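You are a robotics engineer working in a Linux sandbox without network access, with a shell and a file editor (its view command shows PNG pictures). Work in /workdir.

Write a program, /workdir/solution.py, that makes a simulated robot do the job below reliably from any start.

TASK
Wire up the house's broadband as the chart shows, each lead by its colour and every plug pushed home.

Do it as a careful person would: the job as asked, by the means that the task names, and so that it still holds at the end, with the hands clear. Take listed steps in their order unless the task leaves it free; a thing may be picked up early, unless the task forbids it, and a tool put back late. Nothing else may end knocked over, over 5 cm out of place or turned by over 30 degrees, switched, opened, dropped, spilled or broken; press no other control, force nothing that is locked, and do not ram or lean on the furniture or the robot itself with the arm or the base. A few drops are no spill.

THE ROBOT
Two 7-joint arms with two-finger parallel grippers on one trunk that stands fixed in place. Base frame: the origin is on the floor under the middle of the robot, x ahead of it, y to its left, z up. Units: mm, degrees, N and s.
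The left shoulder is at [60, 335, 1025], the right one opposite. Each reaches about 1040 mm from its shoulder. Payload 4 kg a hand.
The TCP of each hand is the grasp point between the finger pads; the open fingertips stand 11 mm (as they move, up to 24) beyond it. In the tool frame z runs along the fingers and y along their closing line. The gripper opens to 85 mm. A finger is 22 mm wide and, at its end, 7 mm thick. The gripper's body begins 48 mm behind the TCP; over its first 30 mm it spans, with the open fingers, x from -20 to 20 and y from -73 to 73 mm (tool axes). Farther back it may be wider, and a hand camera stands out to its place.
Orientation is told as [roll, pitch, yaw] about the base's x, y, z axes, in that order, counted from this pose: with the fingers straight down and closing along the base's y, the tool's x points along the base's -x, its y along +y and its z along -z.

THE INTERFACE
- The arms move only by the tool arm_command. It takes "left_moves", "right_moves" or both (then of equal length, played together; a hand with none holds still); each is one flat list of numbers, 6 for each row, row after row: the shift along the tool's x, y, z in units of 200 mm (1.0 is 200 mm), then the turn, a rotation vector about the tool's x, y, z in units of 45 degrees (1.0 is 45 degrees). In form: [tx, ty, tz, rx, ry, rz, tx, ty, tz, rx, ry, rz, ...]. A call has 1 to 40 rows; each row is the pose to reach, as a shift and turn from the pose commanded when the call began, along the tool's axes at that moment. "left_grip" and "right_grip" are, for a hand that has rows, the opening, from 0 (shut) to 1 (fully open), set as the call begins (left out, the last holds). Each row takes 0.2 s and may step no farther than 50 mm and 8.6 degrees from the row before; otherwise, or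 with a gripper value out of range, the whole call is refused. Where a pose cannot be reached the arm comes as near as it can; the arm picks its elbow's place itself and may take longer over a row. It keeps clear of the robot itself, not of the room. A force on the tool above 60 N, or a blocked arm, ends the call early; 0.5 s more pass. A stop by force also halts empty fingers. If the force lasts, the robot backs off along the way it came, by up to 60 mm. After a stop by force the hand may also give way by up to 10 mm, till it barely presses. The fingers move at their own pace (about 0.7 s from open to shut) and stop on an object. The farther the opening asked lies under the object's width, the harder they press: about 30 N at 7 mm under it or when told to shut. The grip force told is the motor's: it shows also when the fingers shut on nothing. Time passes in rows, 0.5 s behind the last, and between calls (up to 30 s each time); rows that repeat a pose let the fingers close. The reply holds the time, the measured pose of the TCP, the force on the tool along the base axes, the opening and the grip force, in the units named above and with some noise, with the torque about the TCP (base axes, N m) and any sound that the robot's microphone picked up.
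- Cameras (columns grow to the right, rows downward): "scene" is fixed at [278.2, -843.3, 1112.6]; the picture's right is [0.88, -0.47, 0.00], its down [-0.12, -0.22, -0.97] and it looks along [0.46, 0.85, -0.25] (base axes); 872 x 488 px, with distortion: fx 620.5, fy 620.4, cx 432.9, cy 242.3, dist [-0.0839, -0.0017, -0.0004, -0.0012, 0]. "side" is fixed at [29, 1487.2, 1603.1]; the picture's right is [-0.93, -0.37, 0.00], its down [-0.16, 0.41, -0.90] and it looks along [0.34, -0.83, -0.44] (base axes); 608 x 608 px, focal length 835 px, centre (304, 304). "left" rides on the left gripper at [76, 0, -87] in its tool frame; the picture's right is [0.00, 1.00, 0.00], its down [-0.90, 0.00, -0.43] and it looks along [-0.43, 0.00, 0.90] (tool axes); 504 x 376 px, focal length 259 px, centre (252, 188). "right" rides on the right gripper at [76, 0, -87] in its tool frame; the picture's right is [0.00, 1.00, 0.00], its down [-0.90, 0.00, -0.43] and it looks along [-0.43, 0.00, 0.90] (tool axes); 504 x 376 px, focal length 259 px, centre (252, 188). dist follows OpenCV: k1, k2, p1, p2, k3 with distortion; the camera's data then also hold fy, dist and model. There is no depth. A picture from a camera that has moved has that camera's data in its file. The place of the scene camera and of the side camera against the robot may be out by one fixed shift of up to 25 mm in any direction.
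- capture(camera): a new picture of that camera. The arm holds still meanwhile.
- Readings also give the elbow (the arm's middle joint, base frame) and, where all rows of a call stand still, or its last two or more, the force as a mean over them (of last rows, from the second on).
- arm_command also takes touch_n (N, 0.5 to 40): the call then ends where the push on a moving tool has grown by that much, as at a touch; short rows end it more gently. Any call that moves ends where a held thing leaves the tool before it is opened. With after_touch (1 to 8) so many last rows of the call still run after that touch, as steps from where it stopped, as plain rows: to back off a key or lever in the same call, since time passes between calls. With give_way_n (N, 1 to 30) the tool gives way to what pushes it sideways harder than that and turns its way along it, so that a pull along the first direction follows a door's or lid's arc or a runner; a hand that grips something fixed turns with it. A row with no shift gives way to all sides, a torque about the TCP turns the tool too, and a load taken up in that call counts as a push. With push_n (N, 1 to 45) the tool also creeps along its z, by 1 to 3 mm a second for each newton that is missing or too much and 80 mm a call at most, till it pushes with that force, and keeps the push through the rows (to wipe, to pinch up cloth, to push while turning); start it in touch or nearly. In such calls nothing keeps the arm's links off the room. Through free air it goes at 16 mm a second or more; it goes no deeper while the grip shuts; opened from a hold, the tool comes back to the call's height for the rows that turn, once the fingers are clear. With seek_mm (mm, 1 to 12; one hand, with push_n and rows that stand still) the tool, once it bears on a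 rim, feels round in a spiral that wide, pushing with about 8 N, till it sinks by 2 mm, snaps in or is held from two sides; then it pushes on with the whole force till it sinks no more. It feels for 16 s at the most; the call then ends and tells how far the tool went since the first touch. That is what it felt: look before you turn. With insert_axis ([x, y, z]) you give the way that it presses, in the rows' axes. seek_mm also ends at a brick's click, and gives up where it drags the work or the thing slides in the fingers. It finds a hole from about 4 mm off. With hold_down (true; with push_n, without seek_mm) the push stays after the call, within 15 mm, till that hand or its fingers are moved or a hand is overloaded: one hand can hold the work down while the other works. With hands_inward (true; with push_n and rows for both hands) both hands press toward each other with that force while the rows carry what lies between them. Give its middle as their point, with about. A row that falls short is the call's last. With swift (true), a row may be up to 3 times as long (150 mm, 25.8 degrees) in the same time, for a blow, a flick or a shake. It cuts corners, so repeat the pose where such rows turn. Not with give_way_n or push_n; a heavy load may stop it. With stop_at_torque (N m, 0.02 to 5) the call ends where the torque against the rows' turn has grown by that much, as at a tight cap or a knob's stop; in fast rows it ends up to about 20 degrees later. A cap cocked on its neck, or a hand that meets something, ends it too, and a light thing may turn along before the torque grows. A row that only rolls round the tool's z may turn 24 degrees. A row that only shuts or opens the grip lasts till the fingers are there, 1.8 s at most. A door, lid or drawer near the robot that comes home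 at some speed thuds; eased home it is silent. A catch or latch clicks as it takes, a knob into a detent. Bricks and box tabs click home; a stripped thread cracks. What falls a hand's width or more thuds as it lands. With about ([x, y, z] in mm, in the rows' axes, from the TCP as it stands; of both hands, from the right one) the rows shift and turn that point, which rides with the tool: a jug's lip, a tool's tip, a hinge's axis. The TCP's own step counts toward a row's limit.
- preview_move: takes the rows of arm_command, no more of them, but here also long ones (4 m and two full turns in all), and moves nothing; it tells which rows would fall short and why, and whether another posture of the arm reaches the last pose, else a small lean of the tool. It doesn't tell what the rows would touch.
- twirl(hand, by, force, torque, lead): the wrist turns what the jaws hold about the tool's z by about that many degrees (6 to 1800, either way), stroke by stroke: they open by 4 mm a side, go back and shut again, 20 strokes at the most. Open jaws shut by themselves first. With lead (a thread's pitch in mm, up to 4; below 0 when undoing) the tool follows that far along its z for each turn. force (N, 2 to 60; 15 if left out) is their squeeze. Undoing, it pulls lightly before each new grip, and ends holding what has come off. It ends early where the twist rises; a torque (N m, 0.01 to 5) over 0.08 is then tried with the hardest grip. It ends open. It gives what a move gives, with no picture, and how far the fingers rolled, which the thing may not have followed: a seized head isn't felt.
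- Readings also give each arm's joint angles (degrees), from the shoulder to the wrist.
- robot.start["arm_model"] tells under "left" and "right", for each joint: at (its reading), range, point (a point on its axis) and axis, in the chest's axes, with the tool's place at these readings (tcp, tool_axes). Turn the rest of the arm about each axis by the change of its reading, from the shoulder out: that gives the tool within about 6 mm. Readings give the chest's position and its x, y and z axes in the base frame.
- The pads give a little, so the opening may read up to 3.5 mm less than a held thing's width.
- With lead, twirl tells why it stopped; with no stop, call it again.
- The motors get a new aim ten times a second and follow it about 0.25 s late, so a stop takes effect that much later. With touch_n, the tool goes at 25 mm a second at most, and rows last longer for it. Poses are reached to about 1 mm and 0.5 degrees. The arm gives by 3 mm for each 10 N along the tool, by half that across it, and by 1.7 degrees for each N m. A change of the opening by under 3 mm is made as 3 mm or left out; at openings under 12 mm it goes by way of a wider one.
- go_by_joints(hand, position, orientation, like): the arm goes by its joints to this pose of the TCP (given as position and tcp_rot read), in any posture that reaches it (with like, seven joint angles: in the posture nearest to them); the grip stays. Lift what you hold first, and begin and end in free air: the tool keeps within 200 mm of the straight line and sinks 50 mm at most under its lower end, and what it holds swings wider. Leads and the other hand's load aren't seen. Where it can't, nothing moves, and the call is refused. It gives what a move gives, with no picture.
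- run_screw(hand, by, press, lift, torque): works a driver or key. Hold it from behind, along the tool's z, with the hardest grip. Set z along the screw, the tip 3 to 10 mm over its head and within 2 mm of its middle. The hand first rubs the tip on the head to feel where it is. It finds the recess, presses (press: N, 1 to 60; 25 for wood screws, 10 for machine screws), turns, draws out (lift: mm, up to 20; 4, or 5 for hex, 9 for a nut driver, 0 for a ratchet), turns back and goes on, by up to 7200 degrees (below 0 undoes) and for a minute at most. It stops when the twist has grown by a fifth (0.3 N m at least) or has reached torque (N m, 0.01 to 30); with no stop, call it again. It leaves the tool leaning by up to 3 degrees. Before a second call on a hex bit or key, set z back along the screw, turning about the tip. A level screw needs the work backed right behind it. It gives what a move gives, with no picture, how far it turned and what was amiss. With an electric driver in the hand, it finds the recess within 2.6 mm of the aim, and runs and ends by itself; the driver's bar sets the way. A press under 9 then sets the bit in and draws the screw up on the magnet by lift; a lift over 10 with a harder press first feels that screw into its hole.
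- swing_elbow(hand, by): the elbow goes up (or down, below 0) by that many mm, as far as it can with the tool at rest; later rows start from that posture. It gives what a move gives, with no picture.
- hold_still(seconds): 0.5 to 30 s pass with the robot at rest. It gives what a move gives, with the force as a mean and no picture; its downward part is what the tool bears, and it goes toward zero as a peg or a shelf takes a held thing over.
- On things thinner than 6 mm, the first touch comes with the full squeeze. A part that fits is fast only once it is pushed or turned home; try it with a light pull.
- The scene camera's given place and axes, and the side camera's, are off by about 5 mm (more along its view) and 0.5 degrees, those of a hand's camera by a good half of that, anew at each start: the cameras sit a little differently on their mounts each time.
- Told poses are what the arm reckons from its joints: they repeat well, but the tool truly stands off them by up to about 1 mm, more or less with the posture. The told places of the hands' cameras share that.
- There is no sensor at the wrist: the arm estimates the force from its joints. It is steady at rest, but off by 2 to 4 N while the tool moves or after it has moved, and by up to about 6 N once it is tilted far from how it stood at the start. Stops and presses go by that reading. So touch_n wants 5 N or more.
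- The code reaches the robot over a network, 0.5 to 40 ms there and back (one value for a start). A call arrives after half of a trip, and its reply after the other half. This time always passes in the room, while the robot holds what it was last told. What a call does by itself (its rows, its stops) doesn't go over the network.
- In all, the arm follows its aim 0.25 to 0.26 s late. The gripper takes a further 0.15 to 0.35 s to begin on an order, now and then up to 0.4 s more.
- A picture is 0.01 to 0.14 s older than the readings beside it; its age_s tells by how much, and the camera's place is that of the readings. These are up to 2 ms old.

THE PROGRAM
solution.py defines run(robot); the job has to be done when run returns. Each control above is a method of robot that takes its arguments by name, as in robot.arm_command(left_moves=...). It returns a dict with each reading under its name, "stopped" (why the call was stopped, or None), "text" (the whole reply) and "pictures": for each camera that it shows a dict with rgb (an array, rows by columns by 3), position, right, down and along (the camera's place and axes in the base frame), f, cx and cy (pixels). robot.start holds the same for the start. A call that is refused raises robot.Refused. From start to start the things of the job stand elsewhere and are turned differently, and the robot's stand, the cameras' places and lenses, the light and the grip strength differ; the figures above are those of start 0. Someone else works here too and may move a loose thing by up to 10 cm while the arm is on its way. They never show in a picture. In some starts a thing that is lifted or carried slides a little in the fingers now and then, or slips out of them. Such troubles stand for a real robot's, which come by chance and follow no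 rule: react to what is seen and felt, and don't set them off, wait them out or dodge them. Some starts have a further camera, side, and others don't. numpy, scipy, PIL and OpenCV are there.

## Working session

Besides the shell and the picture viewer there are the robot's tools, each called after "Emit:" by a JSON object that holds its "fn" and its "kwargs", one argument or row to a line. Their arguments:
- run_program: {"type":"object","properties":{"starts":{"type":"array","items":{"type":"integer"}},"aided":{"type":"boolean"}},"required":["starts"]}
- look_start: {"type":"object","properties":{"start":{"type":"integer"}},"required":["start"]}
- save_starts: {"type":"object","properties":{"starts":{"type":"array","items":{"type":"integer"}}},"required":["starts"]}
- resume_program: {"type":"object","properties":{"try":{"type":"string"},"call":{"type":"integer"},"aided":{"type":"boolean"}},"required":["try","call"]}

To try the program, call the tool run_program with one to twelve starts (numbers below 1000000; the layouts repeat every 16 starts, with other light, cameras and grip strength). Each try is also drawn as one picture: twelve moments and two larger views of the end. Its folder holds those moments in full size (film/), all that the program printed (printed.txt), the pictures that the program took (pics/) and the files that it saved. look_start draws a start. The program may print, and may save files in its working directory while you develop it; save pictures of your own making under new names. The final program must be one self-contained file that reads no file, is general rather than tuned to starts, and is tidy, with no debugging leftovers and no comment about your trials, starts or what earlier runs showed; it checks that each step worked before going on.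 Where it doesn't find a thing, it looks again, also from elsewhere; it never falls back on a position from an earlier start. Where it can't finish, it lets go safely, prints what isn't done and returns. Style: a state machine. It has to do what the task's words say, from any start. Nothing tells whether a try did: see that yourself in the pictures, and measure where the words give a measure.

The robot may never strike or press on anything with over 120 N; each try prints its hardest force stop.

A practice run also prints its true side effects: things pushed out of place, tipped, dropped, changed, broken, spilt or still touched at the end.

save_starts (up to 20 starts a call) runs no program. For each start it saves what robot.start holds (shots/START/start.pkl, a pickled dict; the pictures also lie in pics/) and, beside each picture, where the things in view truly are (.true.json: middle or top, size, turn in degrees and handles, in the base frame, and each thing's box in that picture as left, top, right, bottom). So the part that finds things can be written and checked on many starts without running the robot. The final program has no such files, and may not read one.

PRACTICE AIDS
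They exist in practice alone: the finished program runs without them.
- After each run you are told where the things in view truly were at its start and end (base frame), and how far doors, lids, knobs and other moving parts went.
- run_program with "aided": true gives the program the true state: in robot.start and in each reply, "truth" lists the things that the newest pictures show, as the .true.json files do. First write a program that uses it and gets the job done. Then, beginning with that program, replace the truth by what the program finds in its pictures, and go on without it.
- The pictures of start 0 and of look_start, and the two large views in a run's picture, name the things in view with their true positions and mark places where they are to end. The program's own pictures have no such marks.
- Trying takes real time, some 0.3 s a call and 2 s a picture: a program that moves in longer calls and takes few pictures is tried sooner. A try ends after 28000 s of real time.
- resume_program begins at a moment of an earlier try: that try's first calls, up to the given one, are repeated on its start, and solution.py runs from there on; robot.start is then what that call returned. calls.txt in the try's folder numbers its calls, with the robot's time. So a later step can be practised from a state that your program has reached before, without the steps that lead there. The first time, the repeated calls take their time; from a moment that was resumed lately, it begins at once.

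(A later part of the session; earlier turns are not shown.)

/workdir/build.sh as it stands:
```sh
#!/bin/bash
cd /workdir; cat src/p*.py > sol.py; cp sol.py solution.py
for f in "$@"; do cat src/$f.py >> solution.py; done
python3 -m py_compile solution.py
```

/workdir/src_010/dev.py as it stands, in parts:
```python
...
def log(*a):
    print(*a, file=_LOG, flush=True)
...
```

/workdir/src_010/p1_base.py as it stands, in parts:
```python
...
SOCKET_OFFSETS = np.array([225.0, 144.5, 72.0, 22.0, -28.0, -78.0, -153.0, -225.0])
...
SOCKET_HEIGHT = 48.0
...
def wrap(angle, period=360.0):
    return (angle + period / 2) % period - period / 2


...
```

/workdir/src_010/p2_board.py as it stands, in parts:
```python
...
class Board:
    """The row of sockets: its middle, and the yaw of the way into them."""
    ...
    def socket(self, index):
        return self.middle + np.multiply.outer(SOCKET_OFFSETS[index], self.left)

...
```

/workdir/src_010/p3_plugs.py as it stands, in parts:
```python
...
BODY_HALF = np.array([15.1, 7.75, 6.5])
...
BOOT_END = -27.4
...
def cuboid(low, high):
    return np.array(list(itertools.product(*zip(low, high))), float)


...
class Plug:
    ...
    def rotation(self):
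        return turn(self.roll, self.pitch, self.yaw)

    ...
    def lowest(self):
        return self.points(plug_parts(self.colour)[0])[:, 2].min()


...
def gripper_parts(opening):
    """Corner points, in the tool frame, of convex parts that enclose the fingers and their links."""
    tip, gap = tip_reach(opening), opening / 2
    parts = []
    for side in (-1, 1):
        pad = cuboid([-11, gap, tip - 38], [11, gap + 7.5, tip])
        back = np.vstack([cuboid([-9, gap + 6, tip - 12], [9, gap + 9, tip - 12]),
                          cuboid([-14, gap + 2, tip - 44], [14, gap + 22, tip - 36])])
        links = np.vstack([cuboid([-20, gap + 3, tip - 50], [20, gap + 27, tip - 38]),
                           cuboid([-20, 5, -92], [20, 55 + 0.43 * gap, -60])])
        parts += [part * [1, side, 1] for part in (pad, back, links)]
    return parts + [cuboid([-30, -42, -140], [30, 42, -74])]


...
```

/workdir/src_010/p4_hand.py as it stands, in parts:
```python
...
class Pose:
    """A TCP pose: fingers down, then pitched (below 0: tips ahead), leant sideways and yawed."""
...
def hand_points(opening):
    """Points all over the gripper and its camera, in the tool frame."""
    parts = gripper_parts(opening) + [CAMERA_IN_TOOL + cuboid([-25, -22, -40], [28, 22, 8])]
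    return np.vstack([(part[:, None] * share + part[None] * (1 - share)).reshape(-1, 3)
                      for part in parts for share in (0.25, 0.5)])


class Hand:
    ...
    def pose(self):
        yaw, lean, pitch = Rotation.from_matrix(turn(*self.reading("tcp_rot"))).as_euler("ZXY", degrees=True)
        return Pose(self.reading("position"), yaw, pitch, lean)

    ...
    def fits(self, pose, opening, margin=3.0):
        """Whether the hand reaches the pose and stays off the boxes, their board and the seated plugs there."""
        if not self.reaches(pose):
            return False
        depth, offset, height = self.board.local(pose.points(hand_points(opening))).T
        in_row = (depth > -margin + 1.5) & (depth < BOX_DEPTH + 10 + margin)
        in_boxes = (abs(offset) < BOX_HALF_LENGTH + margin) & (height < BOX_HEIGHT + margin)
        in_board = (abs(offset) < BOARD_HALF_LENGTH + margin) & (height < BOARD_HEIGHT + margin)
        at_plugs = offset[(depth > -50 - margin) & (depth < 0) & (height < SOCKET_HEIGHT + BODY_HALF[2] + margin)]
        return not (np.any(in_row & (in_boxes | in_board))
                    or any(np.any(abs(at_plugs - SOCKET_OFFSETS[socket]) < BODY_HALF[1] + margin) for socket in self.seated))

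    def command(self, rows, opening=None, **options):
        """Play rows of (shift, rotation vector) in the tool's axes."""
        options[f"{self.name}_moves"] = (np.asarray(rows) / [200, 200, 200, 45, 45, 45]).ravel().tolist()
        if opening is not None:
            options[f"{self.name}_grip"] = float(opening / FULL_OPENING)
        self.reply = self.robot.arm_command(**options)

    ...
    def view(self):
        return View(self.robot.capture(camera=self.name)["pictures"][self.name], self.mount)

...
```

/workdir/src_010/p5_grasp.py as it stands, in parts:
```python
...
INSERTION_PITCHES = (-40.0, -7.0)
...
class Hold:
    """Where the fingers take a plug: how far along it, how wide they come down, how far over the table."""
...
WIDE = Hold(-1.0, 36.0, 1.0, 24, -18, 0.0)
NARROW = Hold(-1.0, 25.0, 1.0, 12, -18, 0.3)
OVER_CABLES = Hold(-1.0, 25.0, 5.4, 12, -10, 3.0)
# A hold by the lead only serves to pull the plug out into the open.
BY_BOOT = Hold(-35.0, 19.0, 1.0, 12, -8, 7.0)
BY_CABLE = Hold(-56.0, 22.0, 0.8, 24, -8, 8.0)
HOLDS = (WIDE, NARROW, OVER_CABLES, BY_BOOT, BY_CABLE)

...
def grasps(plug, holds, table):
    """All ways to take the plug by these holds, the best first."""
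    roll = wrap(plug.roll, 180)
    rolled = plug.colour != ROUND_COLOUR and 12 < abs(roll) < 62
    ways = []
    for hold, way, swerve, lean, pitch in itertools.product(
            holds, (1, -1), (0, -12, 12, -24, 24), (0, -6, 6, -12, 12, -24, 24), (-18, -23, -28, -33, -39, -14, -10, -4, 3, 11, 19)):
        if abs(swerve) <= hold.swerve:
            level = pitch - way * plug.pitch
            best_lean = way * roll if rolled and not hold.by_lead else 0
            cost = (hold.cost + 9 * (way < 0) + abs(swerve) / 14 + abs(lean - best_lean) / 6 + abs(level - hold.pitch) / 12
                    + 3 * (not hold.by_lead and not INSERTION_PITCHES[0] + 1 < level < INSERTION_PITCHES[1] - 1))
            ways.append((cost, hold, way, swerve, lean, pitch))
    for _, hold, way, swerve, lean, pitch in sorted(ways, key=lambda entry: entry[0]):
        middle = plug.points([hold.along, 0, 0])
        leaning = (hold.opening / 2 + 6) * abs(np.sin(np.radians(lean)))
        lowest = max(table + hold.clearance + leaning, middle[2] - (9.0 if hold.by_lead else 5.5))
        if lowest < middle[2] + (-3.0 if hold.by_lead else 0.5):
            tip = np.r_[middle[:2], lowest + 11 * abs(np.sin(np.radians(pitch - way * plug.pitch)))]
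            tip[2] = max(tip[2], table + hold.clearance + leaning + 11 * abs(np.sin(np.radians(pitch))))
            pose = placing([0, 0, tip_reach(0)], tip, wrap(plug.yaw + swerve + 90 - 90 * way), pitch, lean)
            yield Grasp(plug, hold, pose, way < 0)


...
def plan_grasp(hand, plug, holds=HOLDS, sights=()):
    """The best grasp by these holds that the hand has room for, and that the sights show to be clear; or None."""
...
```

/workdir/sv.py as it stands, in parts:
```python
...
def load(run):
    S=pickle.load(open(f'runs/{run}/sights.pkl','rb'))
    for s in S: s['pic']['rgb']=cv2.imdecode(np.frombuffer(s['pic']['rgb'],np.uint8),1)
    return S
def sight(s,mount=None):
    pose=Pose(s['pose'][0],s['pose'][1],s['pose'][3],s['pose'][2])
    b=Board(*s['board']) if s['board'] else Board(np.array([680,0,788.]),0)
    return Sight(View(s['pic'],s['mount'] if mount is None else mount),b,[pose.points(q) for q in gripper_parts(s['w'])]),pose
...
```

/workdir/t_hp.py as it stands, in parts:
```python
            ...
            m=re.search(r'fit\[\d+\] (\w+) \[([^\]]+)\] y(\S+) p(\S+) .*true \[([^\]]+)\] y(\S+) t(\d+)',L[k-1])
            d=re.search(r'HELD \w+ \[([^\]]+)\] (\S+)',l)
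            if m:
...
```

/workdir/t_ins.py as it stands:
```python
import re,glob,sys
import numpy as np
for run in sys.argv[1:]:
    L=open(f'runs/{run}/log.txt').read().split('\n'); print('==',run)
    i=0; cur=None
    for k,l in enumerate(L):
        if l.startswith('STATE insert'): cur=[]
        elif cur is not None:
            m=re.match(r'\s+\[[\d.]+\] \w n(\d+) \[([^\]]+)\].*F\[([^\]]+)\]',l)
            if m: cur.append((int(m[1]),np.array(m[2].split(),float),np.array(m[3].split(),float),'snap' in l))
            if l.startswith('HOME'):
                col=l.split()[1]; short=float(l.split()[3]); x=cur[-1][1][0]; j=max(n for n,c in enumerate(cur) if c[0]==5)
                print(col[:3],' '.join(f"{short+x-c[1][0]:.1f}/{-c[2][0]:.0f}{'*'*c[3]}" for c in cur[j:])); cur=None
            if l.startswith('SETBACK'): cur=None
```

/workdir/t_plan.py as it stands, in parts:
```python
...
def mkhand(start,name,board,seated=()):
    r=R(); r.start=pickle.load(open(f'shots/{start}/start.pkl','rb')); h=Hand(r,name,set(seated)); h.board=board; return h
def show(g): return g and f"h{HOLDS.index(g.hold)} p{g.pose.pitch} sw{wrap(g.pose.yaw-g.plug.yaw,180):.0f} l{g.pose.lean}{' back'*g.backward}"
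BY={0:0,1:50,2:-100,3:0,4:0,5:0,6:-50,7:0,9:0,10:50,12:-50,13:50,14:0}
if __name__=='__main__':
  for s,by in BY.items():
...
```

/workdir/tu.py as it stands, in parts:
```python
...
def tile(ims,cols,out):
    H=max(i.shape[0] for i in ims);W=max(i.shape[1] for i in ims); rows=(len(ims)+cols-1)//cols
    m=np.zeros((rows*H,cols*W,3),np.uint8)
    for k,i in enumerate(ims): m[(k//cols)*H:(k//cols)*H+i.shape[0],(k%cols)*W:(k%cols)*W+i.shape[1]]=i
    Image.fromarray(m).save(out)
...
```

```bash
cd /workdir && cat > t_flat.py <<'EOF'
from sv import *
import re
np.set_printoptions(precision=1,suppress=True)
rows=[]
for f in sorted(glob.glob('runs/009_*/log.txt'))+sorted(glob.glob('runs/010_*/log.txt')):
    run=f.split('/')[1]; S=pickle.load(open(f'runs/{run}/sights.pkl','rb'))
    for l in open(f):
        m=re.search(r'fit\[(\d+), (\d+)\] (\w+) \[([^\]]+)\] y(\S+) p(\S+) r(\S+) q(\S+)',l)
        if m:
            p=Plug(m[3],np.array(m[4].split(),float),float(m[5]),float(m[6]),float(m[7])); table=S[int(m[1])]['board'][0][2]-48
            t=re.search(r'true \[([^\]]+)\] y(\S+) t(\d+) h(\d+)',l)
            rows.append((run,int(m[1]),m[3],p.lowest()-table,p.centre[2]-table-6.5,p.pitch,wrap(p.roll,180),float(m[8]),t and (float(t[1].split(',')[2]),90-int(t[3]),int(t[4]))))
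n=0
for r in rows:
    flat=r[3]<1.2 and abs(r[5])<2.5 and (r[2]=='black' or abs(r[6])<12)
    tf=r[8] and r[8][0]<=747 and abs(r[8][1])<=1
    if not flat or (r[8] and not tf): print(r[0][:3],r[0][-2:],r[1],r[2][:3],f"low {r[3]:.1f} dz {r[4]:.1f} p {r[5]:.1f} r {r[6]:.0f} q {r[7]}",r[8] or '','FLAT' if flat else '')
    else: n+=1
print(n,len(rows))
for c in ('black','yellow','green','blue'):
    R=np.array([r[4:7] for r in rows if r[2]==c and r[8] and r[8][0]<=747 and abs(r[8][1])<=1 and r[8][2]<15]); print(c,len(R),R.mean(0),R.std(0))
EOF
python3 t_flat.py
```

```text
009 16 15 yel low -0.5 dz 1.0 p 5.4 r 4 q 0.82 (749.0, 6, 21) 
009 16 24 yel low 2.4 dz 4.1 p 3.0 r -12 q 0.92 (750.0, 3, 21) 
009 17 24 bla low 2.8 dz 4.1 p 5.2 r 2 q 0.87 (751.0, 5, 20) 
009 17 31 yel low 2.5 dz 6.6 p -12.5 r -16 q 0.69 (746.0, 0, 13) 
009 17 41 yel low 0.4 dz 2.5 p -2.3 r -19 q 0.75 (746.0, 0, 13) 
009 17 51 yel low -0.2 dz 3.8 p -11.9 r -17 q 0.7 (746.0, 0, 13) 
009 17 60 yel low -0.1 dz 2.4 p 9.2 r 4 q 0.94 (748.0, 9, 21) 
009 17 85 blu low 1.5 dz 3.2 p -6.4 r -3 q 0.96 (749.0, -9, 22) 
009 20 20 yel low 1.7 dz 3.1 p 2.0 r -11 q 0.92 (750.0, 3, 21) 
009 20 39 blu low 2.1 dz 2.6 p 0.3 r -4 q 0.96 (746.0, 0, 13) 
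009 21 15 bla low 0.5 dz 1.2 p -3.3 r -12 q 0.87 (746.0, 0, 13) 
009 21 24 bla low 0.4 dz 1.0 p 2.8 r 1 q 0.91 (747.0, 3, 19) 
009 21 64 blu low 3.9 dz 8.7 p 14.6 r 21 q 0.92 (752.0, 13, 30) 
009 21 68 blu low 2.9 dz 7.4 p 12.7 r 22 q 0.94 (752.0, 13, 30) 
009 21 72 blu low 2.9 dz 7.3 p 13.2 r 20 q 0.93 (752.0, 13, 30) 
009 21 76 blu low 1.6 dz 5.8 p 11.9 r 21 q 0.93 (752.0, 13, 30) 
009 21 80 blu low 1.8 dz 7.6 p 17.6 r -34 q 0.9 (753.0, 16, 35) 
009 21 84 blu low 2.3 dz 8.2 p 18.0 r 39 q 0.95 (753.0, 16, 34) 
009 21 88 blu low 2.5 dz 8.3 p 17.7 r 36 q 0.94 (753.0, 16, 34) 
009 21 92 blu low 2.4 dz 8.2 p 17.7 r 34 q 0.94 (753.0, 16, 34) 
009 21 96 blu low 2.5 dz 6.7 p 15.3 r 10 q 0.91 (751.0, 15, 29) 
009 22 37 yel low 0.1 dz 1.8 p 4.0 r -8 q 0.89 (746.0, 0, 13) 
009 22 72 gre low 1.0 dz 2.1 p 2.1 r 6 q 0.95 (748.0, 1, 17) FLAT
009 23 39 yel low 1.7 dz 7.9 p 20.7 r -32 q 0.94 (755.0, 21, 38) 
009 23 43 yel low 1.9 dz 8.1 p 20.5 r -32 q 0.94 (755.0, 21, 38) 
009 23 47 yel low 2.1 dz 8.4 p 20.5 r 42 q 0.9 (755.0, 21, 37) 
009 23 51 yel low 1.8 dz 8.0 p 19.7 r 43 q 0.89 (755.0, 20, 37) 
009 23 55 yel low 3.1 dz 9.4 p 24.7 r -19 q 0.94 (755.0, 25, 39) 
009 23 59 yel low 3.2 dz 9.4 p 24.5 r -17 q 0.94 (755.0, 25, 38) 
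009 23 63 yel low 3.1 dz 9.3 p 24.3 r -17 q 0.94 (755.0, 25, 38) 
009 23 67 yel low 3.4 dz 9.6 p 24.8 r -16 q 0.93 (755.0, 25, 38) 
009 23 71 yel low 2.7 dz 8.8 p 22.5 r -21 q 0.94 (755.0, 23, 37) 
009 23 75 yel low 3.1 dz 8.6 p 20.3 r -17 q 0.94 (754.0, 20, 35) 
009 23 79 yel low 2.3 dz 7.6 p 19.3 r -16 q 0.94 (754.0, 20, 35) 
009 25 15 yel low -0.3 dz 0.9 p 3.9 r 3 q 0.95 (747.0, 4, 17) 
009 25 20 yel low -1.2 dz 0.3 p 4.1 r 7 q 0.85 (747.0, 0, 13) 
009 25 27 bla low 4.2 dz 10.1 p 26.8 r -56 q 0.61 (747.0, 1, 17) 
009 25 33 bla low 9.7 dz 10.4 p 3.5 r -81 q 0.56 (747.0, 1, 17) 
009 25 39 bla low 9.0 dz 9.4 p 2.2 r -52 q 0.55 (747.0, 1, 17) 
009 25 45 bla low 1.7 dz 7.9 p -28.9 r -44 q 0.62 (747.0, 1, 17) 
009 25 51 bla low -0.2 dz 1.8 p -8.6 r -0 q 0.61 (747.0, 1, 17) 
009 25 57 bla low 7.6 dz 9.6 p 8.8 r -26 q 0.56 (747.0, 1, 17) 
009 25 63 bla low 7.4 dz 14.0 p -31.2 r -40 q 0.62 (747.0, 1, 17) 
009 25 73 bla low 9.2 dz 12.4 p -14.1 r -29 q 0.59 (747.0, 1, 17) 
009 25 79 bla low 7.6 dz 14.2 p -31.1 r -10 q 0.61 (747.0, 1, 17) 
009 25 85 bla low 8.6 dz 9.0 p 2.2 r -66 q 0.55 (747.0, 1, 17) 
009 25 99 bla low -0.3 dz 1.5 p -7.7 r 2 q 0.6 (747.0, 1, 17) 
009 26 21 yel low 0.5 dz 2.4 p 2.1 r -18 q 0.93 (749.0, 0, 18) 
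009 26 59 gre low -0.3 dz 1.0 p -4.2 r -4 q 0.95 (748.0, -7, 19) 
010 32 25 yel low -0.1 dz 1.2 p 4.3 r 4 q 0.81  
010 33 25 bla low 0.1 dz 1.7 p 6.4 r 2 q 0.89  
010 33 32 yel low 0.1 dz 2.9 p -7.1 r -13 q 0.72  
010 37 15 bla low 0.7 dz 1.4 p -3.2 r -1 q 0.88  
010 37 25 bla low -0.2 dz 0.5 p 3.2 r -3 q 0.9  
010 38 33 yel low 1.3 dz 3.0 p -4.3 r 7 q 0.95  
010 39 15 bla low 2.7 dz 3.1 p 2.3 r -8 q 0.91  
010 39 25 bla low 0.9 dz 1.4 p 2.7 r -8 q 0.9  
010 39 30 yel low 2.3 dz 2.8 p 0.8 r 3 q 0.91  
010 39 35 yel low 0.4 dz 1.6 p 3.0 r 6 q 0.93  
010 39 40 gre low 0.8 dz 1.9 p 3.1 r -4 q 0.93  
010 40 15 bla low 2.1 dz 3.2 p 4.9 r 12 q 0.91  
010 41 34 yel low 11.6 dz 12.7 p -3.5 r -3 q 0.95  
010 41 39 yel low 0.4 dz 2.2 p 0.2 r -22 q 0.95  
010 41 44 yel low -0.3 dz 0.6 p 4.0 r 0 q 0.89  
010 47 25 yel low 2.3 dz 3.2 p 2.5 r 4 q 0.95  
010 47 50 blu low 1.5 dz 2.2 p 0.9 r -5 q 0.95  
213 279
black 19 [-0.2 -0.4 -1.4] [0.6 0.8 5.9]
yellow 30 [ 0.6 -0.7 -1.5] [1.5 3.4 6.4]
green 28 [ 0.2  0.3 -4. ] [0.4 0.6 2.1]
blue 34 [ 0.5 -0.  -3.5] [0.6 0.7 3. ]
```

```bash
cd /workdir && cat > t_map.py <<'EOF'
from t_plan import *
from multiprocessing import Pool
b=Board(np.array([680,0,788.]),0)
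def one(a):
    seated,yaw,d,o=a
    g=plan_grasp(mkhand(3,'right',b,seated),Plug('blue',np.array([680+d,o,746.5]),yaw))
    if g is None: return '.'
    h=HOLDS.index(g.hold)
    if g.hold.by_lead: return 'b' if g.hold is BY_BOOT else 'c'
    return 'R' if g.backward else ('#' if INSERTION_PITCHES[0]<=g.pose.pitch<=INSERTION_PITCHES[1] else 's')
if __name__=='__main__':
    O=range(-150,-311,-8); D=(-22,-28,-34,-42,-52,-64)
    with Pool(8) as P:
      for seated in ([4,5,6],[4,5,7]):
        print(seated,'offsets',O[0],'..',O[-1],'yaws -20 -40 -60')
        for d in D: print(d,'  '.join(''.join(P.map(one,[(seated,y,d,o) for o in O])) for y in (-20,-40,-60)))
EOF
nproc; time python3 t_map.py
```

```text
2
[4, 5, 6] offsets -150 .. -310 yaws -20 -40 -60
-22 ##ccccs##############  c#cccc..#############  ..ccc.....###########
-28 ##cccc###############  c#ccccc##############  cccccc..#############
-34 ##cccc###############  b#bcccc##############  cbbccc.##############
-42 ##bbbb###############  ##bcccc##############  #bbccc###############
-52 ##bbb################  ##bbbc###############  #bbccc###############
-64 #####################  ##bb#################  #bbbbs###############
[4, 5, 7] offsets -150 .. -310 yaws -20 -40 -60
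-22 ######bbc##ccccs#####  ######bbbc#cccc..####  ######bbbbccccc.Rs###
-28 ######bbb##cccc######  ######bbbb#ccccc#####  ######bbbbcccccRs####
-34 ######bbb##cccc######  ######bbbb#bcccc#####  #######bbbbbcccs#####
-42 ######bbb##bbbb######  ###########bcccs#####  ##########bbccs######
-52 ###########bbb#######  ###########bbbc######  ##########bbcss######
-64 #####################  ###########bb########  ##########bbbss######
real	0m13.472s
user	0m25.592s
sys	0m0.381s
```

```bash
cd /workdir && cat > t_hp2.py <<'EOF'
import re,glob,numpy as np,pickle
from sv import *
rows=[]
for f in sorted(glob.glob('runs/009_*/log.txt')):
    L=open(f).read().split('\n'); S=pickle.load(open(f.replace('log.txt','sights.pkl'),'rb'))
    fin=[t for s in S[-8:] for t in (s['truth'] or []) if 'plug' in t['name'] and t['centre'][2]>780]
    for k,l in enumerate(L):
        if l.startswith('STATE grasp'): sock=int(re.search(r' s(\d) ',l)[1])
        if l.startswith('HELD'):
            m=re.search(r'fit\[(\d+)\] (\w+) \[([^\]]+)\] y(\S+) p(\S+) .*true \[([^\]]+)\] y(\S+) t(\d+)',L[k-1]); d=re.search(r'HELD \w+ \[([^\]]+)\] (\S+)',l)
            if m and abs(float(d[2]))<5:
                s=S[int(m[1])]; pose=Pose(s['pose'][0],s['pose'][1],s['pose'][3],s['pose'][2]); b=Board(*s['board'])
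                c=np.array(m[3].split(),float); t=np.array(m[6].split(','),float); sh=np.array(d[1].split(),float)
                exp=c-pose.rotation@sh; F=[x['centre'] for x in fin if abs(x['centre'][1]-b.socket(sock)[1])<6]
                if F: rows.append((m[2],s['hand'],(t-exp)[1:]-(np.array([F[0][1],787.8])-b.socket(sock)[1:]),sh[1]))
np.set_printoptions(precision=2,suppress=True)
for c in ('black','yellow','green','blue'):
    R=np.array([r[2] for r in rows if r[0]==c]); y=np.array([r[3] for r in rows if r[0]==c]); print(c,len(R),'mean',R.mean(0),'sd',R.std(0),'seen lateral',y.mean().round(2),'corr',np.corrcoef(y,R[:,0])[0,1].round(2))
EOF
python3 t_hp2.py
```

```text
black 23 mean [0.25 0.11] sd [0.6  0.94] seen lateral 0.37 corr 0.49
yellow 22 mean [ 0.35 -0.09] sd [0.8  0.72] seen lateral 0.38 corr 0.26
green 23 mean [-0.31  0.06] sd [0.48 0.52] seen lateral -0.2 corr 0.6
blue 24 mean [-0.42  0.01] sd [0.57 0.67] seen lateral -0.13 corr 0.43
```

```bash
cd /workdir && python3 - <<'EOF'
import re
p='src/p3_plugs.py'; s=open(p).read()
s=s.replace("""        links = np.vstack([cuboid([-20, gap + 3, tip - 50], [20, gap + 27, tip - 38]),
                           cuboid([-20, 5, -92], [20, 55 + 0.43 * gap, -60])])
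        parts += [part * [1, side, 1] for part in (pad, back, links)]""","""        outer_links = np.vstack([cuboid([-14, gap + 3, tip - 54], [14, gap + 29, tip - 44]),
                                 cuboid([-14, 5, -92], [14, 55 + 0.43 * gap, -60])])
        inner_link = np.vstack([cuboid([-20, gap + 2, tip - 50], [20, gap + 13, tip - 38]), cuboid([-20, 5, -92], [20, 30, -70])])
        parts += [part * [1, side, 1] for part in (pad, back, outer_links, inner_link)]""")
s=s.replace("cuboid([-14, gap + 2, tip - 44], [14, gap + 22, tip - 36])])","cuboid([-14, gap + 2, tip - 44], [14, gap + 19, tip - 36])])")
open(p,'w').write(s)
EOF
./build.sh dev; cat > t_mask.py <<'EOF'
from sv import *
S=load('010_start35'); ims=[]
for i in (52,54,50,42):
    si,_=sight(S[i]); im=si.view.rgb.copy(); im=np.clip((im/255.)**0.55*255,0,255).astype(np.uint8)
    im=cv2.resize(im,None,fx=1.5,fy=1.5); m=cv2.resize(si.fingers.astype(np.uint8),None,fx=1.5,fy=1.5)
    cs,_=cv2.findContours(m,cv2.RETR_LIST,cv2.CHAIN_APPROX_NONE); cv2.drawContours(im,cs,-1,(255,0,0),1); ims.append(im[::-1,::-1][:300])
tile(ims,2,'view/a.png')
EOF
python3 t_mask.py
```

```text
(no output)
```

View /workdir/view/a.png

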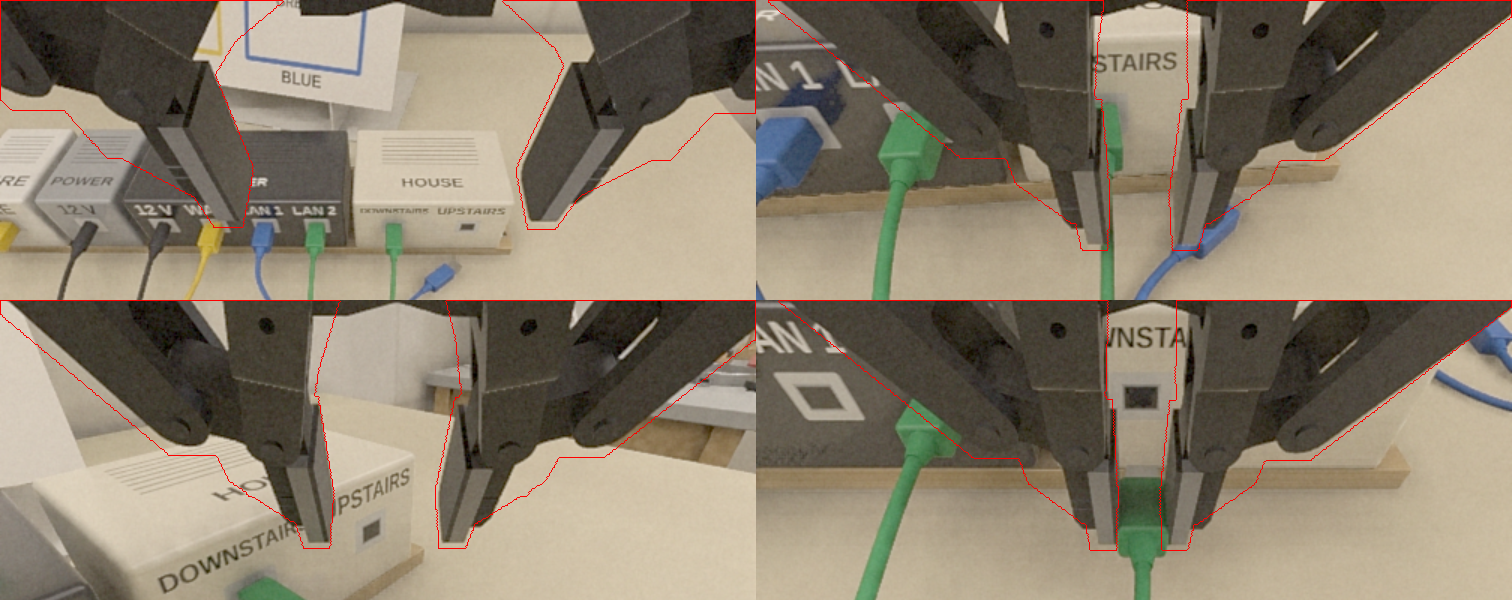

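```bash
cd /workdir && python3 - <<'EOF'
p='src/p4_hand.py'; s=open(p).read()
old=s[s.index("        at_plugs = offset["):s.index("    def command(")]
new='''        # A seated plug is as wide as its body, then narrows along its boot.
        at_plugs = (depth > BOOT_END - BODY_HALF[0] - 8) & (depth < 0) & (height < SOCKET_HEIGHT + BODY_HALF[2] + 1)
        half_width = np.where(depth[at_plugs] > -2 * BODY_HALF[0] - 3, BODY_HALF[1], 4.5) + margin / 2
        return not (np.any(in_row & (in_boxes | in_board))
                    or any(np.any(abs(offset[at_plugs] - SOCKET_OFFSETS[socket]) < half_width) for socket in self.seated))

'''
s=s.replace(old,new)
s=s.replace("for part in parts for share in (0.25, 0.5)])","for part in parts for share in (0.125, 0.25, 0.5)])")
open(p,'w').write(s)
p='src/p5_grasp.py'; s=open(p).read()
s=s.replace("""OVER_CABLES = Hold(""","""TIGHT = Hold(5.0, 21.0, 1.0, 0, -18, 2.5)
OVER_CABLES = Hold(""").replace("HOLDS = (WIDE, NARROW, OVER_CABLES,","HOLDS = (WIDE, NARROW, TIGHT, OVER_CABLES,")
s=s.replace("(0, -6, 6, -12, 12, -24, 24), (-18","(0, -6, 6, -12, 12, -17, 17, -24, 24), (-18")
open(p,'w').write(s)
EOF
./build.sh dev; time python3 t_map.py; python3 -c "
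from t_plan import *
b=Board(np.array([679.5,-0.5,788.]),0)
print(show(plan_grasp(mkhand(3,'right',b,range(7)),Plug('blue',np.array([647.6,-201.2,746.5]),-48))), len(hand_points(25)))"
```

```text
[4, 5, 6] offsets -150 .. -310 yaws -20 -40 -60
-22 ##bcc################  ##cccc###############  .bcccc###############
-28 ##bcc################  ##bcc################  bbcccc###############
-34 ##bb#################  ##bcc################  #bbcc################
-42 ##bb#################  ##bbc################  #bbbc################
-52 ###b#################  ##bb#################  #bbb#################
-64 #####################  #####################  ##b##################
[4, 5, 7] offsets -150 .. -310 yaws -20 -40 -60
-22 ######bbb##bcc#######  #######bb##cccc######  #######bbbbcccc######
-28 ######bbb##bcc#######  #######bb##bcc#######  #######bbbbcccc######
-34 #######bb##bb########  #######bb##bcc#######  #######bb#bbcc#######
-42 #######b###bb########  ###########bbc#######  ##########bbbc#######
-52 ############b########  ###########bb########  ###########bb########
-64 #####################  #####################  ###########b#########
h0 p-14 sw0 l12 5376
real	0m15.759s
user	0m29.834s
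sys	0m0.436s
```

```bash
cd /workdir && for r in $(ls runs | grep -E "^0(09|10)_"); do echo -n "${r:0:3} ${r: -2}: "; python3 t_ins.py $r | grep -v == | awk '{n=split($NF,a,"/"); printf "%s%s ", substr($1,1,3), a[2]}' | tr -d '*'; grep -o "grip_force[^,]*" runs/$r/calls.txt 2>/dev/null | head -1; echo; done; head -c 600 runs/010_start35/calls.txt; for s in 40 47; do grep -B3 "slid" runs/010_start$s/log.txt | grep -E "HELD"; done
```

```text
009 16: yel14 yel14 bla10 bla18 gre13 gre14 blu18 blu13 
009 17: bla12 bla14 yel12 yel16 gre14 gre26 blu19 blu16 
009 19: bla22 bla28 yel18 yel14 gre16 gre39 blu18 blu12 
009 20: yel11 yel23 bla13 bla18 blu13 blu21 gre12 gre18 
009 21: bla12 bla13 yel19 yel14 gre15 gre20 blu23 blu21 
009 22: bla12 bla19 gre13 gre23 blu20 blu12 
009 23: bla18 bla18 yel22 gre14 gre13 blu16 blu13 
009 25: yel12 yel14 blu15 blu18 gre15 gre10 
009 26: yel15 yel16 bla15 bla16 blu16 blu15 gre14 gre18 
009 28: bla11 bla20 yel20 yel22 gre12 gre26 blu15 blu22 
009 29: bla17 bla17 yel26 yel12 blu17 blu22 gre17 gre21 
009 30: bla13 bla12 yel18 yel10 gre27 gre23 blu13 blu18 
010 32: bla17 bla16 yel20 yel13 gre11 gre16 blu18 blu10 
010 33: bla18 bla19 yel14 yel14 gre21 gre15 blu16 blu15 
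010 34: bla14 bla17 yel14 yel8 gre20 gre22 blu11 blu10 
010 35: bla20 bla14 yel17 yel21 gre15 gre11 blu12 blu15 
010 37: bla13 bla10 yel12 yel20 gre20 gre14 blu18 blu19 
010 38: bla12 bla17 yel20 yel16 gre15 gre15 blu15 blu20 
010 39: bla10 bla10 yel16 yel20 gre35 gre16 blu11 blu11 
010 40: bla13 bla14 yel16 yel21 gre18 gre22 blu14 blu15 
010 41: bla10 bla19 yel20 yel21 gre13 gre22 blu15 blu9 
010 42: yel14 yel22 bla12 bla21 blu13 blu22 gre14 gre17 
010 43: bla12 bla10 yel14 yel9 gre16 gre15 blu14 blu15 
010 47: bla10 bla11 yel24 yel23 gre17 gre12 blu33 blu21 
1 11.8 s go_by_joints
2 22.1 s go_by_joints
3 25.2 s arm_command
4 25.2 s capture
5 29.6 s arm_command
6 29.7 s capture
7 31.6 s arm_command
8 31.6 s capture
9 34.3 s arm_command
10 34.4 s capture
11 36.1 s arm_command
12 36.1 s capture
13 38.0 s arm_command
14 38.0 s capture
15 40.4 s arm_command
16 43.1 s arm_command
17 43.1 s capture
18 47.5 s arm_command
19 47.5 s capture
20 49.4 s arm_command
21 49.4 s capture
22 52.0 s arm_command
23 52.0 s capture
24 53.8 s arm_command
25 53.8 s capture
26 55.7 s arm_command
27 55.7 s capture
28 58.5 s arm_command
29 58.6 s capture
30 61.5 s arm_commandHELD yellow [ 0.6 -0.1  0.3] -13.6 0.94
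HELD green [ 0.4 -0.   0.2] -6.9 0.85
HELD green [1.1 0.4 0.8] 8.5 0.74
```

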